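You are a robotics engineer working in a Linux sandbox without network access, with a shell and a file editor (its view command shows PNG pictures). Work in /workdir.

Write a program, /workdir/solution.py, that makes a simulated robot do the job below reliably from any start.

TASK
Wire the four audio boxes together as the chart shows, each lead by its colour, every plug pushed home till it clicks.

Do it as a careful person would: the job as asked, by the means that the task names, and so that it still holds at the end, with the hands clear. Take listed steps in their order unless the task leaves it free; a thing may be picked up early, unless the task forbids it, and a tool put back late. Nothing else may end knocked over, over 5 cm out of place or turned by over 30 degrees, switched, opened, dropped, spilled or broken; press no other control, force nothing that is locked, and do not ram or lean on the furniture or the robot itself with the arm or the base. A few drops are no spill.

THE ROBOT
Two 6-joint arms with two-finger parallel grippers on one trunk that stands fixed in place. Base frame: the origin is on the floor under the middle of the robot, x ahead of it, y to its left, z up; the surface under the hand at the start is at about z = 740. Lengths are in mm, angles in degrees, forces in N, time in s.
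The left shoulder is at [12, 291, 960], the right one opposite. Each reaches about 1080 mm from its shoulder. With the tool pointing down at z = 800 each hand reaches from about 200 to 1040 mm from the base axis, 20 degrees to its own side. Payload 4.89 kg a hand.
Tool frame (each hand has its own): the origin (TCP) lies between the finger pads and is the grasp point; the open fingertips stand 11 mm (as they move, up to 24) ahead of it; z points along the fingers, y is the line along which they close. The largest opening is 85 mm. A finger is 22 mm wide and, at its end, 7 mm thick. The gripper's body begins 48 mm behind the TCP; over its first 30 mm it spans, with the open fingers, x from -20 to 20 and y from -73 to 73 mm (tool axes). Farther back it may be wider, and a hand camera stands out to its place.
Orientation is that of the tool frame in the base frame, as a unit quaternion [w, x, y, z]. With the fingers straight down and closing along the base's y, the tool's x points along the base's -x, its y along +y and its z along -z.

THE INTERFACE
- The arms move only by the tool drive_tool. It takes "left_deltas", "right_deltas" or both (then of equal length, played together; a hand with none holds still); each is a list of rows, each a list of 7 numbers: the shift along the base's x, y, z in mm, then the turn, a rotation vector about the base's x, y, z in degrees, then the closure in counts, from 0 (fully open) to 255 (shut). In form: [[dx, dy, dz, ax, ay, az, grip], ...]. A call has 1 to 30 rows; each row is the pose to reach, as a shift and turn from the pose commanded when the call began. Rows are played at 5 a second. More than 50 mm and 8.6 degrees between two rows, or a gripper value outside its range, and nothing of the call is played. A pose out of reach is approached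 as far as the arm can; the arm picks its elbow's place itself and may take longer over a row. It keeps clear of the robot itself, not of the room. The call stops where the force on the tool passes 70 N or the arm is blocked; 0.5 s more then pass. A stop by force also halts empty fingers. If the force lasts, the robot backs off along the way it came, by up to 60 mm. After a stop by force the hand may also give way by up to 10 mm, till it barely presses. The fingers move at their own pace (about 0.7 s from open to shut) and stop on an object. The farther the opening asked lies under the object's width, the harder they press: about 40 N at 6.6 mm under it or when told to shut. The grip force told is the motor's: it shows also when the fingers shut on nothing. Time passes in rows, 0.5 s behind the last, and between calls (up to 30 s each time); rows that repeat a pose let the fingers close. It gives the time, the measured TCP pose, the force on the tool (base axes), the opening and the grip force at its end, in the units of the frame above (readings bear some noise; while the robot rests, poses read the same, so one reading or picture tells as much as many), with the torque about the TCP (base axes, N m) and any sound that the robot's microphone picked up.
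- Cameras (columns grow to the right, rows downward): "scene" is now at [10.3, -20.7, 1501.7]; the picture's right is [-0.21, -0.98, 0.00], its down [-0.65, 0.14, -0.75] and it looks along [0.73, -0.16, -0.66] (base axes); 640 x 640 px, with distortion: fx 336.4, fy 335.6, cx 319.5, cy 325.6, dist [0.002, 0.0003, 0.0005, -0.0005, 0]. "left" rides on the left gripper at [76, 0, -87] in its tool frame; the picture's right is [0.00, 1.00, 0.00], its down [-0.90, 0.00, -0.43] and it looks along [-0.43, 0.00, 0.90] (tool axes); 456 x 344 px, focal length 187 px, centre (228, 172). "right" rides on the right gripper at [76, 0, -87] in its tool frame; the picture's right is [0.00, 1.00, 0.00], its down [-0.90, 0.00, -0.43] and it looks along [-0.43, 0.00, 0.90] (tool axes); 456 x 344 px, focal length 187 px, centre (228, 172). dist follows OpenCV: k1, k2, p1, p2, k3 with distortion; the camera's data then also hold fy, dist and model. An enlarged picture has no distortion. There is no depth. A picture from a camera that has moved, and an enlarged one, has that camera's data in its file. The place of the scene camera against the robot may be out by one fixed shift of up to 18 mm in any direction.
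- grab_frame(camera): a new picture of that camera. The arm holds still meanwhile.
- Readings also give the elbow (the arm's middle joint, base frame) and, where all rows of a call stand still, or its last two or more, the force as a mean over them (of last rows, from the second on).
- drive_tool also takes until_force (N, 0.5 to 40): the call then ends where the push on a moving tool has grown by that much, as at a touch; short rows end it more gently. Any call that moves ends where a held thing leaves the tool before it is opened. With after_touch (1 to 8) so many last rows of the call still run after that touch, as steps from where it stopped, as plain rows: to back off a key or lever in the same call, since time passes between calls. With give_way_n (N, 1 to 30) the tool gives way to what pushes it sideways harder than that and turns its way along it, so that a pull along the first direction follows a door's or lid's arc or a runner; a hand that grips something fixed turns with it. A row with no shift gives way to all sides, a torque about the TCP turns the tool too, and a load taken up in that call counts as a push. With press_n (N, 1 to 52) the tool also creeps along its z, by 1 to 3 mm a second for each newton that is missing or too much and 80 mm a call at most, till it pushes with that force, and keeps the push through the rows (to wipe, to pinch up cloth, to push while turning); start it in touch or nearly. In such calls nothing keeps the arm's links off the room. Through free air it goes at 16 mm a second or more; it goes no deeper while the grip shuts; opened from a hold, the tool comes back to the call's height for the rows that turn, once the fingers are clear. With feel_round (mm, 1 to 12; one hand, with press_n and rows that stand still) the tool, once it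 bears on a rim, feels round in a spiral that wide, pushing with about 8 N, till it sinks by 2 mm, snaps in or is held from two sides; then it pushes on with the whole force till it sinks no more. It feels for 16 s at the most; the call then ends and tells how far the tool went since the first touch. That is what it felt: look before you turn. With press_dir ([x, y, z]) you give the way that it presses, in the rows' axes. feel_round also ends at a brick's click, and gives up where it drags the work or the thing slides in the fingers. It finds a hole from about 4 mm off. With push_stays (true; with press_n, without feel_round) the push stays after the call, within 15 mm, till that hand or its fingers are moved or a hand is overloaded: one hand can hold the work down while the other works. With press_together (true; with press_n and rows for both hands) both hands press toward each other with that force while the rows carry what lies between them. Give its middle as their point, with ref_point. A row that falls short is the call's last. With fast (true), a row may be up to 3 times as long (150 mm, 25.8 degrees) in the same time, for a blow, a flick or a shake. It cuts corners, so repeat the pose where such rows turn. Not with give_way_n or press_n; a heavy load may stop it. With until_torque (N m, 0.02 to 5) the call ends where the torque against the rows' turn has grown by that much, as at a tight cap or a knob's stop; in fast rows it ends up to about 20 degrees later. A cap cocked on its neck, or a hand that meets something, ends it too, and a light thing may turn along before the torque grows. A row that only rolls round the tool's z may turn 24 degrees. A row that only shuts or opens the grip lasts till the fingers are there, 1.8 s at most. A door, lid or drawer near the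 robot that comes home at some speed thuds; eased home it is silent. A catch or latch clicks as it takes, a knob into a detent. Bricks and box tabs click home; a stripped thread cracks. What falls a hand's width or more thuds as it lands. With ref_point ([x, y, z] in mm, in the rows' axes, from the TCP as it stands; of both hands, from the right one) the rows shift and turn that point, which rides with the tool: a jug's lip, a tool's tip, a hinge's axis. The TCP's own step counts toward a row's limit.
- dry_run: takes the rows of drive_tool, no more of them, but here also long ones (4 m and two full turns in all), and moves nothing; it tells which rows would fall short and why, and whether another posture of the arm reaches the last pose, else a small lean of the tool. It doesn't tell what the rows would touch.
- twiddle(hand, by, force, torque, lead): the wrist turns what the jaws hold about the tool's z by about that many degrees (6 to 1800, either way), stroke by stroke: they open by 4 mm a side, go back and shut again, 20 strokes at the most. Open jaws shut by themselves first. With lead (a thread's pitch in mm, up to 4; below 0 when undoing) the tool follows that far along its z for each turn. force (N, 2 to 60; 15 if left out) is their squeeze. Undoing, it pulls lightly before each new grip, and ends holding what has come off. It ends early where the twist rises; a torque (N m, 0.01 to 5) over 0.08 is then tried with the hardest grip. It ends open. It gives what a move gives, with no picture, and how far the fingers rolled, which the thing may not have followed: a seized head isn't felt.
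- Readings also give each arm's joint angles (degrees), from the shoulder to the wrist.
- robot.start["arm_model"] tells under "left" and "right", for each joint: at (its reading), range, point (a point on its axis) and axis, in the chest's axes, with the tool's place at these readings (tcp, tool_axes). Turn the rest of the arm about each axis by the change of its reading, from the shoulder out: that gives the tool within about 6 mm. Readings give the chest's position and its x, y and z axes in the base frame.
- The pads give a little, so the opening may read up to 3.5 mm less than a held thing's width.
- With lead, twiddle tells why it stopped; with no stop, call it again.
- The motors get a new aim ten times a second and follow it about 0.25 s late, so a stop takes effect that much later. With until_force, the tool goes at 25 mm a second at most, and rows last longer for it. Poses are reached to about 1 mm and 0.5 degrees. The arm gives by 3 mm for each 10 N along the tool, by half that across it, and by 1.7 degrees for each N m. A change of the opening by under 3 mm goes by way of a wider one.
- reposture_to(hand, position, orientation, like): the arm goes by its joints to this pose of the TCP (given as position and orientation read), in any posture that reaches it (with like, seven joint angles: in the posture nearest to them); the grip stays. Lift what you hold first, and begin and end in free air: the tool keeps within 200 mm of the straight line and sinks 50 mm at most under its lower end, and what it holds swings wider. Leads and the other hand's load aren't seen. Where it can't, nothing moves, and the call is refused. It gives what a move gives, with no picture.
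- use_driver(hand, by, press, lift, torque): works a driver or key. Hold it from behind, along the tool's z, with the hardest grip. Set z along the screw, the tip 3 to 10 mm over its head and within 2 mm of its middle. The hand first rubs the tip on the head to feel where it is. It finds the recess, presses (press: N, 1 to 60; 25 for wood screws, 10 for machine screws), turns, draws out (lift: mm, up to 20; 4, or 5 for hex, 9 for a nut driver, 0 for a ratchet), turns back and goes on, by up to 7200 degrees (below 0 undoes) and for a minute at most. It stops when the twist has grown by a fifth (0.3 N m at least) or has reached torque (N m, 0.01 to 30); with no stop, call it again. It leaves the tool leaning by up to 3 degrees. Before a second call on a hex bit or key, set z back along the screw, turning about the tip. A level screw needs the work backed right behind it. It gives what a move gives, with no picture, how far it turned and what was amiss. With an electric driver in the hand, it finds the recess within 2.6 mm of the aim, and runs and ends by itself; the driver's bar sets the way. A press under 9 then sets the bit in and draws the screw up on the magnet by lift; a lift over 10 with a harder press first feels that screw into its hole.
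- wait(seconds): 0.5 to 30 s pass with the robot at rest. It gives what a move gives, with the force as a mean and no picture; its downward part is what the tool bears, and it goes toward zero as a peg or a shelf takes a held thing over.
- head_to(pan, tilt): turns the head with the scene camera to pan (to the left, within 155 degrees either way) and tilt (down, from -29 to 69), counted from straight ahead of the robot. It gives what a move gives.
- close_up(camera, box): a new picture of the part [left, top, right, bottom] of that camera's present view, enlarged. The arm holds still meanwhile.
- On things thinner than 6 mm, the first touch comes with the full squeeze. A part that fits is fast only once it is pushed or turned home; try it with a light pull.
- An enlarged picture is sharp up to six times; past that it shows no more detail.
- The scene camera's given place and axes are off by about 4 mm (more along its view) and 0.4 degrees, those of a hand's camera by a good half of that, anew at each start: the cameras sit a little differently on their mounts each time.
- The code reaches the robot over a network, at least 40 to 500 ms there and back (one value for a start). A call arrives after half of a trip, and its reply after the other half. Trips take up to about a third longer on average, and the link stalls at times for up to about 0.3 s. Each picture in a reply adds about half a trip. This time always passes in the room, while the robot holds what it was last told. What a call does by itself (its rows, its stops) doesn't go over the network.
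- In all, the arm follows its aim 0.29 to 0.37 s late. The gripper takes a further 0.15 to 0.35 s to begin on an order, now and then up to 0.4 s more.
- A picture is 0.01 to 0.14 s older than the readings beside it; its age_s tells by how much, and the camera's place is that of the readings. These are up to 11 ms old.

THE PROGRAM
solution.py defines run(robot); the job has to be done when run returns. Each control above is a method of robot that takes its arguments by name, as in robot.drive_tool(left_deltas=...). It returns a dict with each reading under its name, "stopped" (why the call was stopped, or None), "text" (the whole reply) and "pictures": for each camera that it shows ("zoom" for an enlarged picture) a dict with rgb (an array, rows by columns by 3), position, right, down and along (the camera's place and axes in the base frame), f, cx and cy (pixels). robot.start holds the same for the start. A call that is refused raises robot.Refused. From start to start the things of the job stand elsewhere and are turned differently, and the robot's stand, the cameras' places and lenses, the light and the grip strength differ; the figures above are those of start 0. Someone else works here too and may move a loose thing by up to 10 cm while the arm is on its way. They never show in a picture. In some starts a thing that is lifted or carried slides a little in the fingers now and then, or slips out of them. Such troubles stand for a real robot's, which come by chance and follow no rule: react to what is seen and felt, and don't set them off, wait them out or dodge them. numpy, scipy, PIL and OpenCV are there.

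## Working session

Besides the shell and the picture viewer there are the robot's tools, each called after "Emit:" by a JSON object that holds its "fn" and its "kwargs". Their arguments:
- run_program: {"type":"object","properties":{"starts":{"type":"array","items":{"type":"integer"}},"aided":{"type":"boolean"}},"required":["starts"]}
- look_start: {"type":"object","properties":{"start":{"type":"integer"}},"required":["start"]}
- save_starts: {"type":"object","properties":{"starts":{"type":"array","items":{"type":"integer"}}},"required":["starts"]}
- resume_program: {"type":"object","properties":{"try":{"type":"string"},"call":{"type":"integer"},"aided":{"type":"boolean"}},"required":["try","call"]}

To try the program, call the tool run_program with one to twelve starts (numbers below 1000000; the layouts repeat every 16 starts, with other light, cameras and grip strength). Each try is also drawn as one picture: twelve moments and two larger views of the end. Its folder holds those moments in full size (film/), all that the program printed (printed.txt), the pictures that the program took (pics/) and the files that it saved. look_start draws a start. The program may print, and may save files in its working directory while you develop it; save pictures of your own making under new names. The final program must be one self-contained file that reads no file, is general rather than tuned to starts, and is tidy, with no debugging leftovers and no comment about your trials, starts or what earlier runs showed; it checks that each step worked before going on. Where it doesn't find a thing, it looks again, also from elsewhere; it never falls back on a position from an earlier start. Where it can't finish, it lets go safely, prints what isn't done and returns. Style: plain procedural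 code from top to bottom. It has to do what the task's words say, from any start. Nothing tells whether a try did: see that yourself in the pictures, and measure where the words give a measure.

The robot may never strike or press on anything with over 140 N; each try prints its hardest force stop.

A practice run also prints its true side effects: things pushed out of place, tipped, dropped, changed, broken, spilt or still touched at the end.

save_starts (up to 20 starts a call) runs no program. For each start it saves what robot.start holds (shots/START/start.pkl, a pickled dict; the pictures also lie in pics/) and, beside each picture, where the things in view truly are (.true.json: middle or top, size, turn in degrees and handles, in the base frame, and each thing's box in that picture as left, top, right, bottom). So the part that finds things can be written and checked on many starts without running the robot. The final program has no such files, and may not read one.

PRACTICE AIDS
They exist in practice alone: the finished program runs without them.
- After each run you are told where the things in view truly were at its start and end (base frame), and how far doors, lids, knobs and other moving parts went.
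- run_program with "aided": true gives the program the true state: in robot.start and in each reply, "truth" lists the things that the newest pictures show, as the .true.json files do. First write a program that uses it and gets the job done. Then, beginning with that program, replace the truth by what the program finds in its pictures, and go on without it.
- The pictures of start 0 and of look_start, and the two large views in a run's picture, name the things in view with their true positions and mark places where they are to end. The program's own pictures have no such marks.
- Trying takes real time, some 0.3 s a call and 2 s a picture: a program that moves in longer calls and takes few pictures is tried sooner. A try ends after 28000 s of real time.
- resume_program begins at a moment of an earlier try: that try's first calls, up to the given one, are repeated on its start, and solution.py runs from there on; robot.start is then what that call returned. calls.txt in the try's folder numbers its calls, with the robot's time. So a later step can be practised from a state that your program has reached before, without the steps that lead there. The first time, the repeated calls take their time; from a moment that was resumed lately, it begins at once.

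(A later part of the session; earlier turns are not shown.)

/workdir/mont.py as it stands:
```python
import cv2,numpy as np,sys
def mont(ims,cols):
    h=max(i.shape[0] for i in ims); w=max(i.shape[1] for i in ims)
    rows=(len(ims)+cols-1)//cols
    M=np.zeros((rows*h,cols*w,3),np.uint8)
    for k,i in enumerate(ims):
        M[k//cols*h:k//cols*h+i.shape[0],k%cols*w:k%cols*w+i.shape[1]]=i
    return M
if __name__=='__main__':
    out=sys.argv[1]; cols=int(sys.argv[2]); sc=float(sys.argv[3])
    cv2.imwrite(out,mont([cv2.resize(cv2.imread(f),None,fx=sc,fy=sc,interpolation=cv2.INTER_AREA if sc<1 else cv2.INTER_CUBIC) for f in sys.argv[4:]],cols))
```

```bash
cd /workdir; ls -R runs/002_start0; cat runs/002_start0/calls.txt; grep -n -A0 "'f'" runs/002_start0/printed.txt; python3 mont.py v/a.png 3 1 $(ls runs/002_start0/pics/*.png | head -12)
```

```text
runs/002_start0:
calls.txt
film
film.png
pics
printed.txt
solution.py

runs/002_start0/film:
00_0s.png
01_0s.png
02_2s.png
03_2s.png
04_8s.png
05_8s.png
06_13s.png
07_13s.png
08_16s.png
09_16s.png
10_17s.png
11_17s.png

runs/002_start0/pics:
000_left.json
000_left.png
000_right.json
000_right.png
000_scene.json
000_scene.png
002_scene.json
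002_scene.png
003_zoom.json
003_zoom.png
004_zoom.json
004_zoom.png
005_zoom.json
005_zoom.png
007_right.json
007_right.png
009_zoom.json
009_zoom.png
011_right.json
011_right.png
012_zoom.json
012_zoom.png
014_right.json
014_right.png
015_zoom.json
015_zoom.png
018_right.json
018_right.png
019_scene.json
019_scene.png
1 2.0 s drive_tool
2 2.3 s grab_frame
3 2.7 s close_up
4 3.2 s close_up
5 3.6 s close_up
6 7.3 s drive_tool
7 7.6 s grab_frame
8 7.9 s close_up
9 9.7 s drive_tool
10 10.0 s grab_frame
11 10.4 s close_up
12 12.5 s drive_tool
13 12.7 s grab_frame
14 13.2 s close_up
15 15.1 s drive_tool
16 15.3 s grab_frame
17 15.8 s grab_frame
18 17.3 s head_to
24:4.91 times; it has an f, cx and cy of its own {'position': array([  10.3,  -20.7, 1501.7]), 'right': array([-0.2107, -0.9776,  0.    ]), 'down': array([-0.6457,  0.1392, -0.7508]), 'along': array([ 0.7339, -0.1582, -0.6606]), 'f': 1651.6, 'cx': 120.9, 'cy': 618.2, 'age_s': 0.1}
--
69:2.00 times; it has an f, cx and cy of its own {'position': array([ 643.2, -202.5,  875.6]), 'right': array([ 6.673e-01,  7.448e-01, -4.000e-04]), 'down': array([ 0.5218, -0.4672,  0.7137]), 'along': array([ 0.5313, -0.4766, -0.7004]), 'f': 374.8, 'cx': 228.0, 'cy': 172.0, 'age_s': 0.106}
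```

View /workdir/v/a.png

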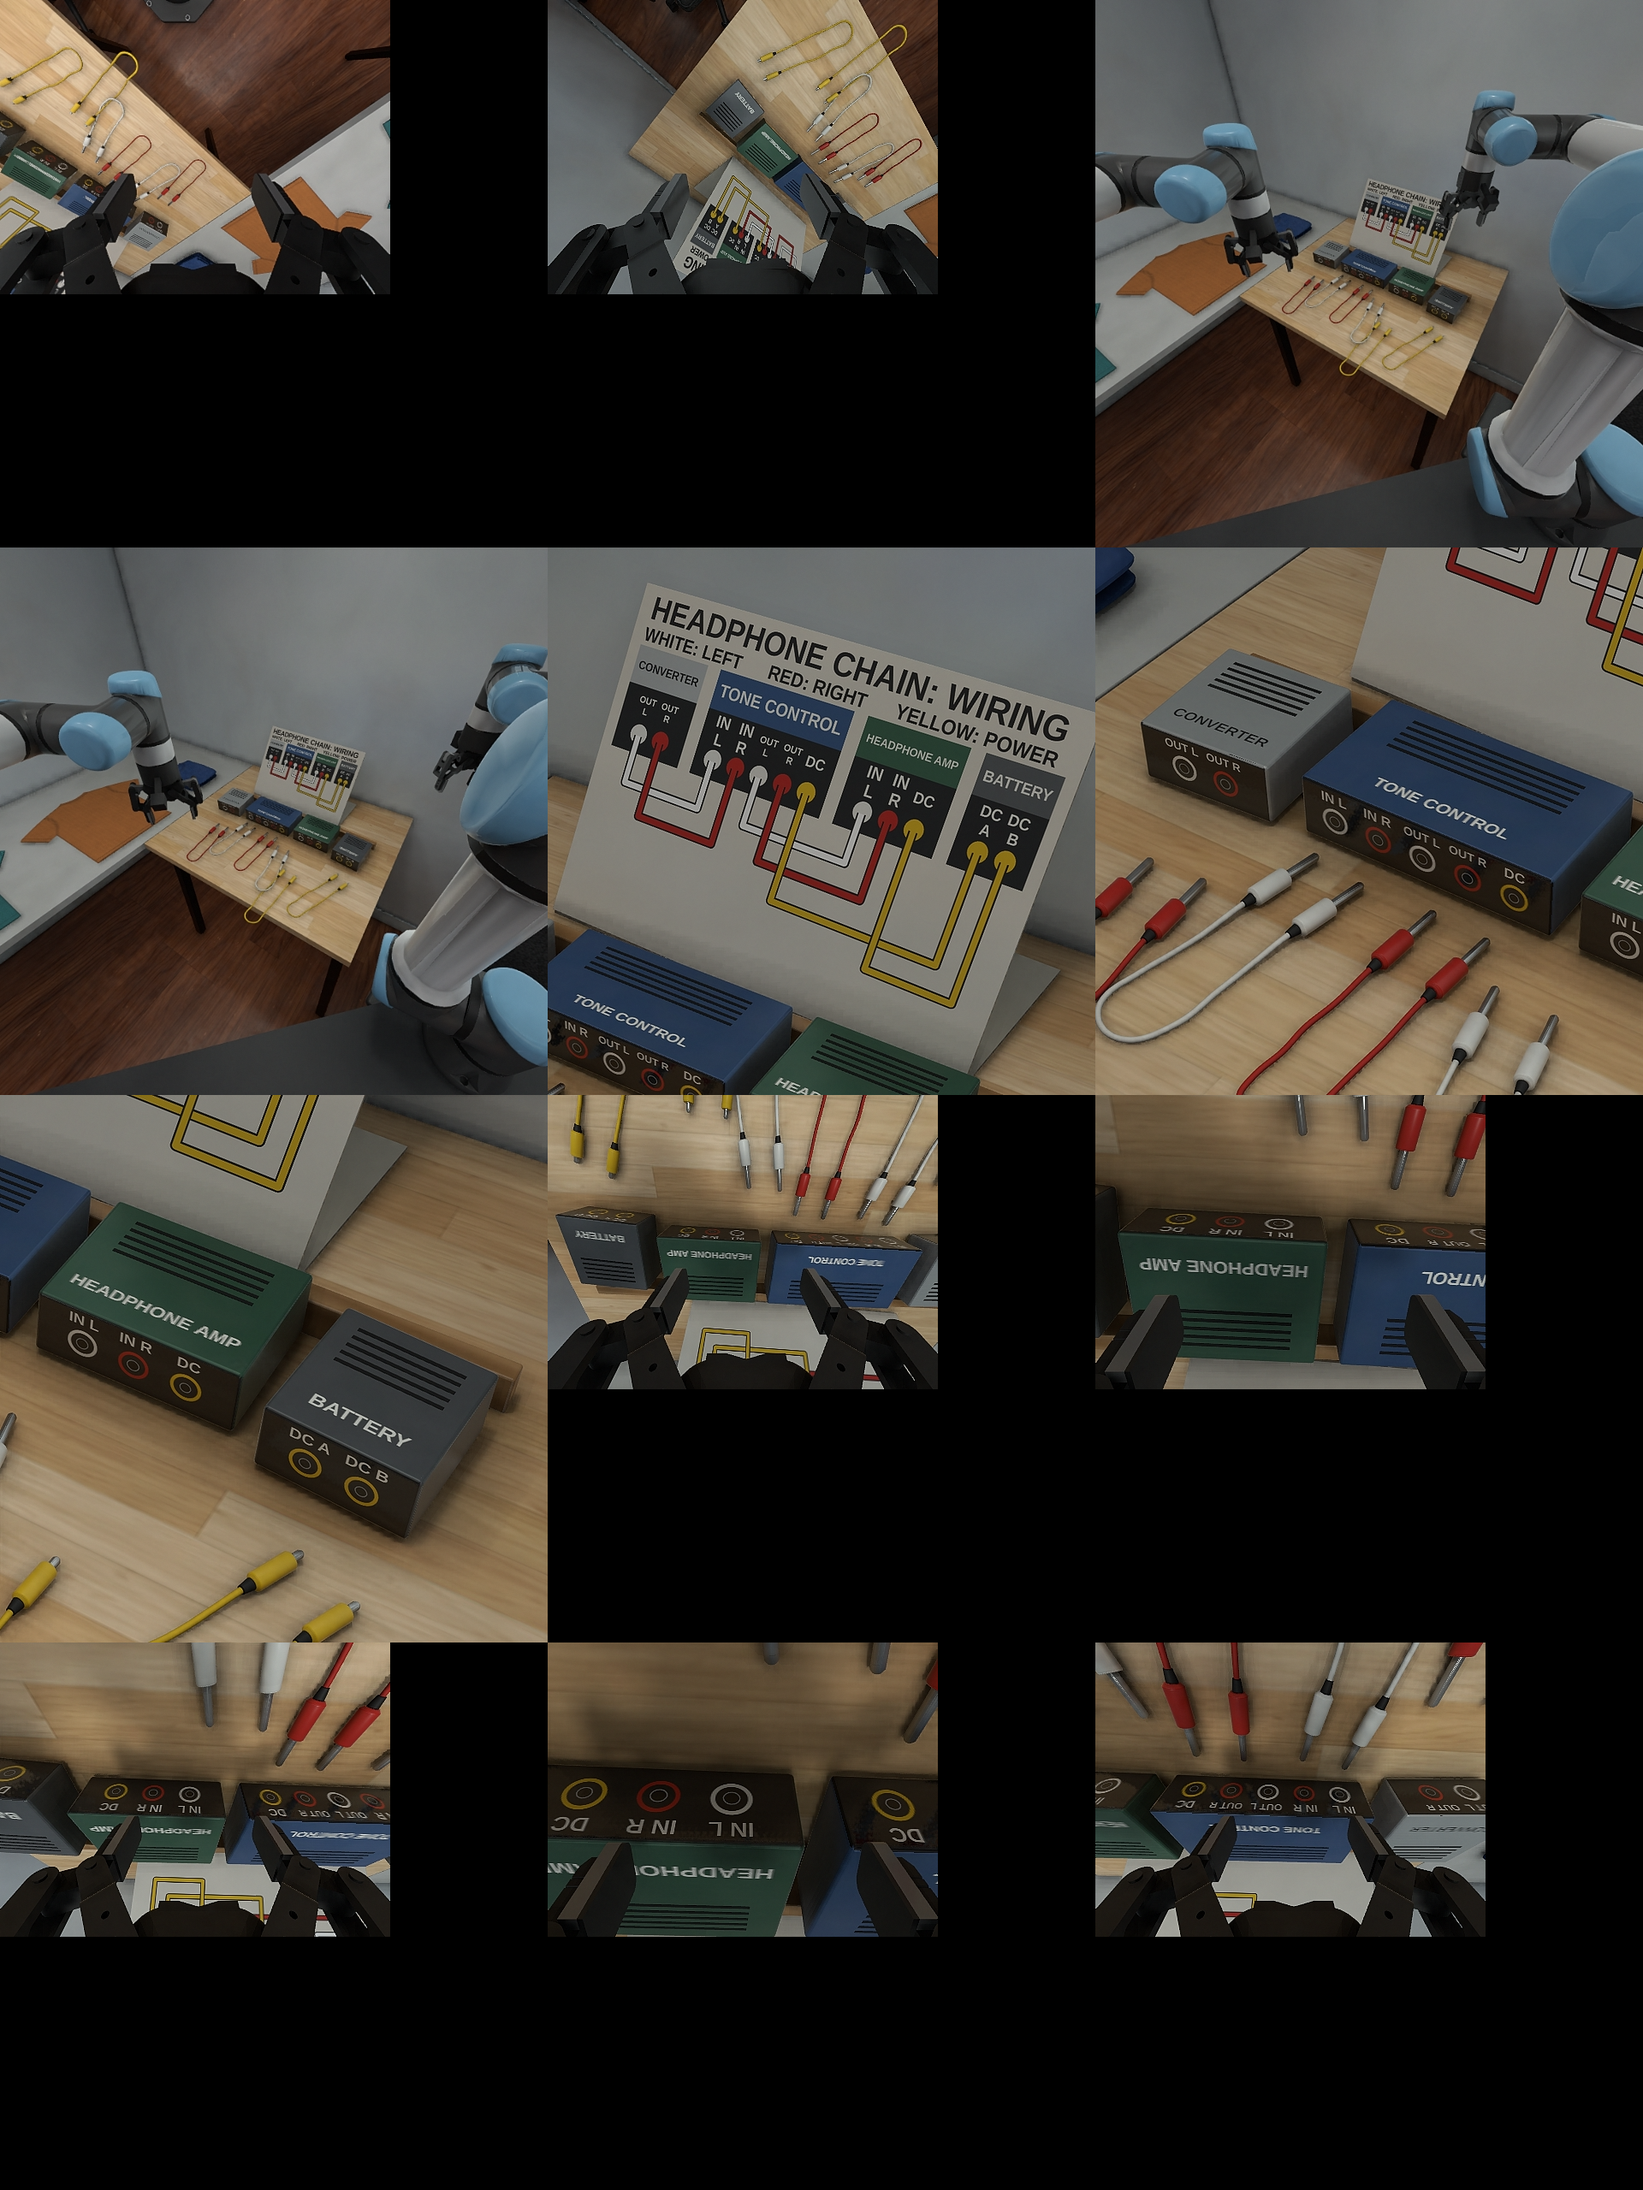

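```bash
cd /workdir; cat > base0.py <<'E'
import numpy as np, cv2, pickle
from scipy.spatial.transform import Rotation as Rot
def q2R(q): return Rot.from_quat([q[1],q[2],q[3],q[0]]).as_matrix()
def toolR(yaw,pitch=0,roll=0):
    return Rot.from_euler('z',yaw,degrees=True).as_matrix()@Rot.from_euler('x',roll,degrees=True).as_matrix()@Rot.from_euler('y',-pitch,degrees=True).as_matrix()@np.diag([-1.,1,-1])
S={}
def show(r,h):
    print(r['clock'],h,r[h+'_position'],r[h+'_orientation'],'F',r[h+'_force'],'T',r[h+'_wrist_torque'],'w',r[h+'_grip_width'],r[h+'_finger_force'],r['stopped'],[l for l in r['text'].split('\n') if not l.startswith(('left','right','clock','chest','head'))])
def init(robot):
    r=robot.start
    for h in ('left','right'): S[h]=(np.array(r[h+'_position']),q2R(r[h+'_orientation']))
def move(robot,h,p,R,g=0,step=40,hold=1,**kw):
    p0,R0=S[h]
    d=np.array(p)-p0; rv=Rot.from_matrix(R@R0.T).as_rotvec(degrees=True)
    n=int(max(np.linalg.norm(d)/step,np.linalg.norm(rv)/8))+1
    rows=[[*(d*(i+1)/n),*(rv*(i+1)/n),g] for i in range(n)]
    rows+=[rows[-1]]*hold
    r=robot.drive_tool(**{h+'_deltas':[[float(x) for x in w] for w in rows]},**kw)
    S[h]=(np.array(p,float),R)
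    if r['stopped']: S[h]=(np.array(r[h+'_position']),R)
    show(r,h)
    return r
def proj(c,P):
    d=np.array(P,float)-c['position']; z=d@c['along']
    return np.array([c['cx']+c['f']*(d@c['right'])/z,c['cy']+c['f']*(d@c['down'])/z])
def zoom(robot,h,c,P,k):
    u,v=proj(c,P); w=456/k/2; hh=344/k/2
    u=np.clip(u,w,456-w); v=np.clip(v,hh,344-hh)
    return robot.close_up(camera=h,box=[int(u-w),int(v-hh),int(u-w)+int(2*w),int(v-hh)+int(2*hh)])['pictures']['zoom']
def grab(robot,h): return robot.grab_frame(camera=h)['pictures'][h]
E
cat base0.py > solution.py; cat >> solution.py <<'E'
def run(robot):
    init(robot)
    print([t for t in robot.start['truth']][:2] if isinstance(robot.start['truth'],list) else robot.start['truth'])
    h='right'
    move(robot,h,[680,-330,900],toolR(-42))
    for p,yaw,pit in [([640,-420,815],-42,25),([720,-330,815],-42,25),([800,-230,815],-42,25),([860,-150,815],-42,25),([870,-130,815],-10,25)]:
        move(robot,h,p,toolR(yaw,pit))
        c=grab(robot,h)
        robot.close_up(camera=h,box=[114,86,342,258])
    move(robot,h,[800,-150,840],toolR(-49,0))
    c=grab(robot,h); zoom(robot,h,c,[746,-182,746],3)
    move(robot,h,[560,-360,820],toolR(-68,0))
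    c=grab(robot,h); zoom(robot,h,c,[544,-346,746],3)
    move(robot,h,[560,-360,820],toolR(-68,0),200)
    c=grab(robot,h)
    move(robot,h,[640,-340,790],toolR(-42,0),217)
    r=move(robot,h,[640,-340,750],toolR(-42,0),217,step=3,until_force=3)
    move(robot,h,[640,-340,790],toolR(-42,20),217)
    r=move(robot,h,[640,-340,750],toolR(-42,20),217,step=3,until_force=3)
    move(robot,h,[640,-340,790],toolR(-42,20),217)
    print(r['text'])
    for g in (160,180,190,200,210,220):
        move(robot,h,[640,-340,790],toolR(-42,20),g,hold=3)
E
```

```text
(no output)
```

Emit:
{"fn": "run_program", "kwargs": {"starts": [0], "aided": true}}

```text
start 0: the program ran to its end; ended at 48 s after 35 calls; force stops 0; side effects: none; picture: runs/003_start0/film.png
truly, at the start (base frame, mm): white signal lead middle [778.0, -10.0, 743.0]; white jack plug middle [856.0, -83.0, 746.0], turned -145.0 degrees; white jack plug middle [820.0, -108.0, 746.0], turned -145.0 degrees; red signal lead middle [775.0, 75.0, 743.0]; red jack plug middle [869.0, 23.0, 746.0], turned -131.0 degrees; red jack plug middle [841.0, -10.0, 746.0], turned -131.0 degrees; white signal lead middle [595.0, -138.0, 744.0]; white jack plug middle [697.0, -184.0, 746.0], turned -124.0 degrees; white jack plug middle [664.0, -214.0, 746.0], turned -123.0 degrees; red signal lead middle [694.0, -87.0, 743.0]; red jack plug middle [780.0, -153.0, 746.0], turned -139.0 degrees; red jack plug middle [746.0, -182.0, 746.0], turned -139.0 degrees; yellow power lead middle [481.0, -248.0, 742.0]; yellow power plug middle [544.0, -346.0, 746.0], turned -158.0 degrees; yellow power plug middle [504.0, -362.0, 746.0], turned -158.0 degrees; yellow power lead middle [506.0, -111.0, 742.0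]
truly, at the end (base frame, mm): white signal lead middle [778.0, -10.0, 743.0]; white jack plug middle [856.0, -83.0, 746.0], turned -145.0 degrees; white jack plug middle [820.0, -108.0, 746.0], turned -145.0 degrees; red signal lead middle [775.0, 75.0, 743.0]; red jack plug middle [869.0, 23.0, 746.0], turned -131.0 degrees; red jack plug middle [841.0, -10.0, 746.0], turned -131.0 degrees; white signal lead middle [595.0, -138.0, 744.0]; white jack plug middle [697.0, -184.0, 746.0], turned -124.0 degrees; white jack plug middle [664.0, -214.0, 746.0], turned -123.0 degrees; red signal lead middle [694.0, -87.0, 743.0]; red jack plug middle [780.0, -153.0, 746.0], turned -139.0 degrees; red jack plug middle [746.0, -182.0, 746.0], turned -139.0 degrees; yellow power lead middle [481.0, -248.0, 742.0]; yellow power plug middle [544.0, -346.0, 746.0], turned -158.0 degrees; yellow power plug middle [504.0, -362.0, 746.0], turned -158.0 degrees; yellow power lead middle [506.0, -111.0, 742.0]
ool changed by as much as was asked; the commanded pose now lies on the row's line, as far along as the tool got"]
32.9 right [639.2, -340.1, 789.5] [0.163, 0.352, 0.92, -0.062] F [0.1, -0.1, -0.4] T [-0.02, 0.0, -0.01] w 12.5 0.1 None []
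35.5 right [640.1, -340.2, 770.7] [0.163, 0.352, 0.919, -0.063] F [-0.2, -0.3, 0.6] T [0.03, 0.01, -0.02] w 12.5 0.1 stopped in row 9 (right hand): the force on the tool changed by as much as was asked; the commanded pose now lies on the row's line, as far along as the tool got ["stopped in row 9 (right hand): the force on the tool changed by as much as was asked; the commanded pose now lies on the row's line, as far along as the tool got"]
36.8 right [640.1, -340.3, 790.9] [0.162, 0.352, 0.92, -0.062] F [0.6, 0.4, -0.5] T [0.0, -0.01, -0.01] w 12.5 0.1 None []
clock: 35.5
left_position: [553.1, 92.2, 1075.1]
left_orientation: [0.0, 0.0, 1.0, 0.0]
left_force: [0.5, -0.1, -0.5]
left_wrist_torque: [-0.01, 0.03, 0.0]
left_grip_width: 85.2
left_finger_force: 0.1
left_joint angles: [20.5, 12.1, 0.0, 86.5, 98.6, 90.0, 20.5]
left_elbow: [142.4, 382.2, 1377.2]
right_position: [640.1, -340.2, 770.7]
right_orientation: [0.163, 0.352, 0.919, -0.063]
right_force: [-0.2, -0.3, 0.6]
right_wrist_torque: [0.03, 0.01, -0.02]
right_grip_width: 12.5
right_finger_force: 0.1
right_joint angles: [0.2, 33.3, 0.0, 117.8, 166.1, 103.4, 40.4]
right_elbow: [293.4, -416.0, 1317.6]
right joints allow a turn about the tool's z of: [130.0, -210.0]
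chest position: [0.1, -0.1, 960.0]
chest axes: [[1.0, 0.0, 0.0], [0.0, 1.0, 0.0], [0.0, 0.0, 1.0]]
head pan, tilt: [-12.2, 41.3]
stopped in row 9 (right hand): the force on the tool changed by as much as was asked; the commanded pose now lies on the row's line, as far along as the tool got
39.1 right [640.6, -339.5, 791.1] [0.162, 0.352, 0.92, -0.062] F [1.2, 2.6, 0.3] T [-0.05, 0.02, -0.02] w 32.1 0.0 None []
41.3 right [639.7, -340.6, 790.8] [0.162, 0.352, 0.92, -0.062] F [0.3, 0.1, 0.4] T [0.0, -0.02, 0.0] w 24.6 0.0 None []
43.0 right [639.7, -340.7, 790.8] [0.162, 0.352, 0.92, -0.062] F [-0.5, -0.2, 0.3] T [-0.03, 0.01, -0.01] w 21.9 0.1 None []
44.7 right [639.7, -340.6, 790.9] [0.162, 0.352, 0.92, -0.062] F [0.1, 0.3, 0.1] T [0.01, 0.01, 0.01] w 18.9 0.0 None []
46.4 right [639.7, -340.7, 790.9] [0.162, 0.352, 0.92, -0.062] F [-0.3, 0.5, 0.8] T [0.0, 0.02, 0.02] w 14.6 0.0 None []
48.1 right [639.7, -340.6, 790.9] [0.162, 0.352, 0.92, -0.062] F [0.5, 0.1, -0.2] T [0.0, -0.01, -0.02] w 11.6 0.1 None []
```

```bash
cd /workdir; head -20 runs/003_start0/printed.txt | cut -c1-330; ls runs/003_start0/pics/*.png;  python3 mont.py v/a.png 4 1 $(ls runs/003_start0/pics/*.png | tail -n +4)
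```

```text
[{'name': 'white signal lead', 'centre': [778.0, -10.0, 743.0], 'corners': [[732.0, 25.0, 742.0], [801.0, -82.0, 746.0], [838.0, -57.0, 746.0], [766.0, 44.0, 742.0]], 'top_z': 746.0}, {'name': 'white jack plug', 'centre': [856.0, -83.0, 746.0], 'size': [13.0, 13.0, 68.0], 'yaw': -145.0, 'tilt': 90, 'foot_top_z': [740.0, 753.0]}]
2.2 right [679.4, -330.3, 900.4] [0.002, 0.36, 0.933, -0.001] F [1.0, 0.0, 0.4] T [0.04, -0.04, 0.0] w 85.3 0.0 None []
4.2 right [640.7, -419.3, 814.7] [0.201, 0.349, 0.912, -0.075] F [0.2, -0.5, 0.1] T [-0.02, 0.0, 0.01] w 85.3 0.0 None []
6.9 right [720.1, -329.9, 814.0] [0.201, 0.349, 0.912, -0.076] F [0.3, -0.6, -0.3] T [0.03, 0.0, 0.0] w 85.3 0.0 None []
9.6 right [800.1, -230.4, 815.5] [0.203, 0.35, 0.911, -0.078] F [-0.1, -0.6, 0.2] T [0.02, 0.02, -0.03] w 85.3 0.0 None []
13.0 right [860.4, -150.6, 814.2] [0.203, 0.35, 0.911, -0.077] F [0.1, 1.5, 0.5] T [0.0, 0.0, 0.02] w 85.3 0.0 None []
16.8 right [870.0, -129.7, 814.3] [0.216, 0.085, 0.973, -0.02] F [-0.5, 0.0, 1.0] T [0.03, -0.01, -0.03] w 85.3 0.1 None []
19.9 right [799.6, -149.7, 839.7] [-0.001, 0.415, 0.91, 0.0] F [-0.1, -0.4, -0.2] T [0.02, -0.02, 0.03] w 85.3 0.1 None []
23.4 right [559.8, -361.2, 819.5] [0.0, 0.559, 0.829, 0.001] F [0.1, -0.4, 0.2] T [-0.02, -0.04, 0.04] w 85.3 0.1 None []
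26.5 right [560.1, -361.0, 819.6] [0.0, 0.559, 0.829, 0.0] F [0.6, 0.2, -0.4] T [0.01, 0.02, -0.03] w 18.4 0.0 None []
28.9 right [640.1, -339.6, 790.2] [-0.002, 0.358, 0.934, 0.002] F [-0.9, -0.5, -0.1] T [-0.01, 0.0, 0.01] w 12.5 0.1 None []
31.2 right [640.3, -339.4, 776.0] [-0.001, 0.358, 0.934, 0.001] F [0.5, 1.0, 0.1] T [0.0, -0.01, -0.01] w 12.5 0.1 stopped in row 7 (right hand): the force on the tool changed by as much as was asked; the commanded pose now lies on the row's line, as far along as the tool got ["stopped in row 7 (right hand): the force on the too
32.9 right [639.2, -340.1, 789.5] [0.163, 0.352, 0.92, -0.062] F [0.1, -0.1, -0.4] T [-0.02, 0.0, -0.01] w 12.5 0.1 None []
35.5 right [640.1, -340.2, 770.7] [0.163, 0.352, 0.919, -0.063] F [-0.2, -0.3, 0.6] T [0.03, 0.01, -0.02] w 12.5 0.1 stopped in row 9 (right hand): the force on the tool changed by as much as was asked; the commanded pose now lies on the row's line, as far along as the tool got ["stopped in row 9 (right hand): the force on the t
36.8 right [640.1, -340.3, 790.9] [0.162, 0.352, 0.92, -0.062] F [0.6, 0.4, -0.5] T [0.0, -0.01, -0.01] w 12.5 0.1 None []
clock: 35.5
left_position: [553.1, 92.2, 1075.1]
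left_orientation: [0.0, 0.0, 1.0, 0.0]
left_force: [0.5, -0.1, -0.5]
left_wrist_torque: [-0.01, 0.03, 0.0]
runs/003_start0/pics/000_left.png
runs/003_start0/pics/000_right.png
runs/003_start0/pics/000_scene.png
runs/003_start0/pics/003_right.png
runs/003_start0/pics/004_zoom.png
runs/003_start0/pics/007_right.png
runs/003_start0/pics/008_zoom.png
runs/003_start0/pics/010_right.png
runs/003_start0/pics/011_zoom.png
runs/003_start0/pics/014_right.png
runs/003_start0/pics/015_zoom.png
runs/003_start0/pics/017_right.png
runs/003_start0/pics/018_zoom.png
runs/003_start0/pics/021_right.png
runs/003_start0/pics/022_zoom.png
runs/003_start0/pics/024_right.png
runs/003_start0/pics/025_zoom.png
runs/003_start0/pics/028_right.png
```

View /workdir/v/a.png

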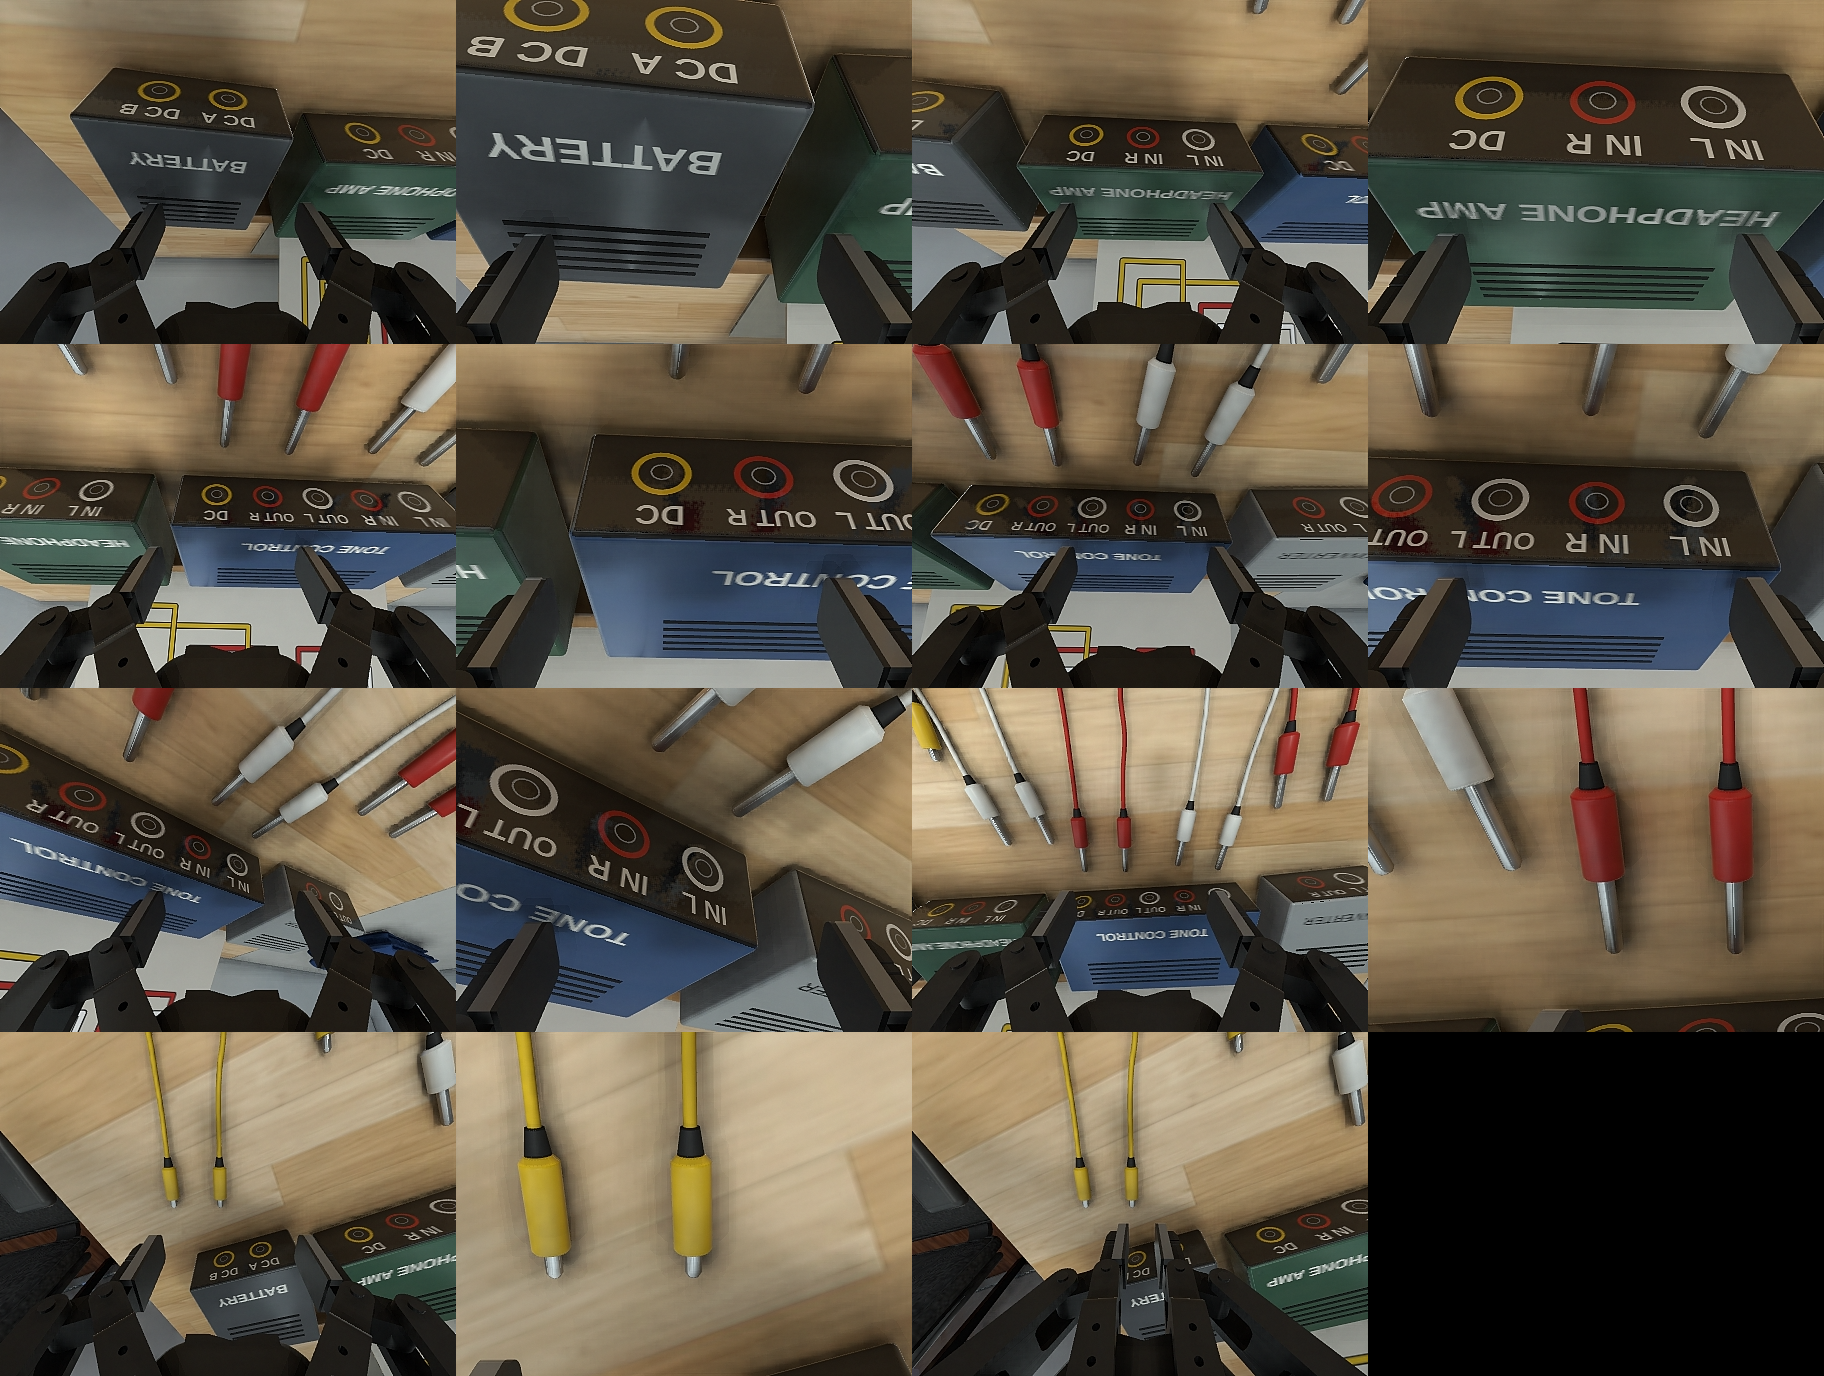

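```bash
cd /workdir; cat > dev.py <<'E'
import numpy as np, cv2, json, glob, os
from mont import mont
def load(f):
    f=f.replace('.png','')
    c=json.load(open(f+'.json'))
    for k in ('position','right','down','along'): c[k]=np.array(c[k])
    c['rgb']=cv2.imread(f+'.png')[:,:,::-1].copy(); c['name']=os.path.basename(f)
    return c
def save(n,rgb): cv2.imwrite(n,np.clip(rgb,0,255).astype(np.uint8)[:,:,::-1] if rgb.ndim==3 else np.clip(rgb,0,255).astype(np.uint8))
def ray(c,u,v): 
    d=c['along']+c['right']*(u-c['cx'])/c['f']+c['down']*(v-c['cy'])/c['f']; return d/np.linalg.norm(d)
def tri(obs):
    A=np.zeros((3,3));b=np.zeros(3)
    for c,u,v in obs:
        d=ray(c,u,v); M=np.eye(3)-np.outer(d,d); A+=M; b+=M@c['position']
    return np.linalg.solve(A,b)
def onz(c,u,v,z):
    d=ray(c,u,v); return c['position']+d*(z-c['position'][2])/d[2]
E
python3 -c "
from dev import *
P='runs/003_start0/pics/'
a,b,c,d,e,f=[load(P+n) for n in ['003_right','007_right','010_right','014_right','017_right','021_right']]
print('ampDC',tri([(a,363,133),(b,1086-912,135)]))
print('ampL',tri([(b,1198-912,139),(c,96,490-344)]))
print('toneDC',tri([(b,1319-912,145),(c,217,494-344),(d,992-912,503-344)]))
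print('toneINL',tri([(c,413,501-344),(d,1187-912,511-344),(e,237,865-688)]))
print('toneOUTL',tri([(c,317,497-344),(d,1092-912,507-344),(e,147,825-688)]))
print('batA',tri([(a,227,99),(b,924-912,101)]))
print('convR',tri([(d,1306-912,507-344),(f,1311-912,885-688)]))
g=load(P+'022_zoom');h=load(P+'025_zoom')
for n,uv in dict(tip=(1733-1368,953-688),front=(1732-1368,880-688),rear=(1730-1368,791-688),relief=(1730-1368,762-688)).items(): print(n,onz(g,*uv,746.5))
for n,uv in dict(tip=(694-456,1277-1032),front=(693-456,1254-1032),rear=(691-456,1158-1032),relief=(691-456,1127-1032)).items(): print(n,onz(h,*uv,745.5))
save('v/a.png',np.hstack([cv2.resize(x['rgb'],None,fx=2,fy=2,interpolation=cv2.INTER_CUBIC) for x in (g,load(P+'015_zoom'))]))
"
```

```text
ampDC [ 675.58382465 -335.85625811  767.34221167]
ampL [ 726.38862917 -284.8699602   767.11468658]
toneDC [ 784.43996736 -226.67233779  767.020807  ]
toneINL [ 886.60248538 -125.37570547  766.67301798]
toneOUTL [ 835.32133393 -176.2555153   766.45978846]
batA [ 602.28059162 -385.6577447   764.04104317]
convR [961.16991912 -55.26290813 755.77128382]
tip [ 802.52617208 -178.99740232  746.5       ]
front [ 784.23595159 -156.91102661  746.5       ]
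rear [ 764.51520531 -133.48926776  746.5       ]
relief [ 758.81169644 -126.39834013  746.5       ]
tip [ 554.92767086 -367.76768369  745.5       ]
front [ 551.74453214 -360.3660616   745.5       ]
rear [ 540.27121349 -332.09218016  745.5       ]
relief [ 537.09280602 -323.77317695  745.5       ]
```

View /workdir/v/a.png

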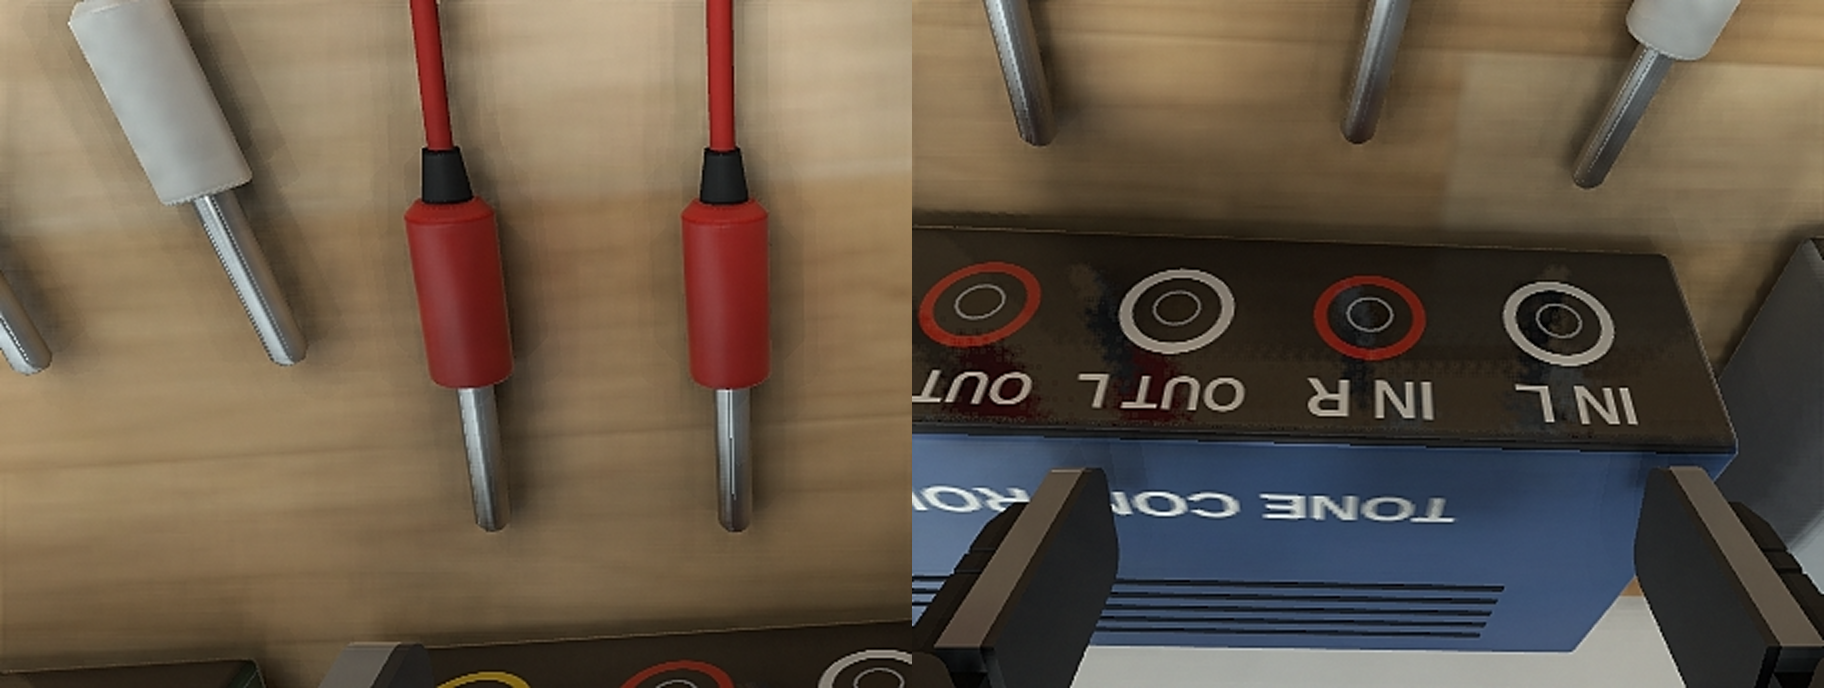

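```bash
cd /workdir; cat base0.py > solution.py; cat >> solution.py <<'E'
def run(robot):
    init(robot)
    move(robot,'right',[430,-620,1100],toolR(0),hold=0)
    move(robot,'left',[480,380,1100],toolR(0),hold=0)
    c=grab(robot,'scene')
    T=robot.start['truth']
    P=np.array([t['centre'] for t in T if 'jack' in t['name']]).mean(0)
    for Q,w in ((P+[-40,-60,0],640),(P+[150,-210,150],420)):
        u,v=proj(c,Q); k=w/2*c['f']/np.linalg.norm(Q-c['position'])*1.15
        robot.close_up(camera='scene',box=[int(u-k),int(v-k),int(u-k)+int(2*k),int(v-k)+int(2*k)])
E
```

```text
(no output)
```

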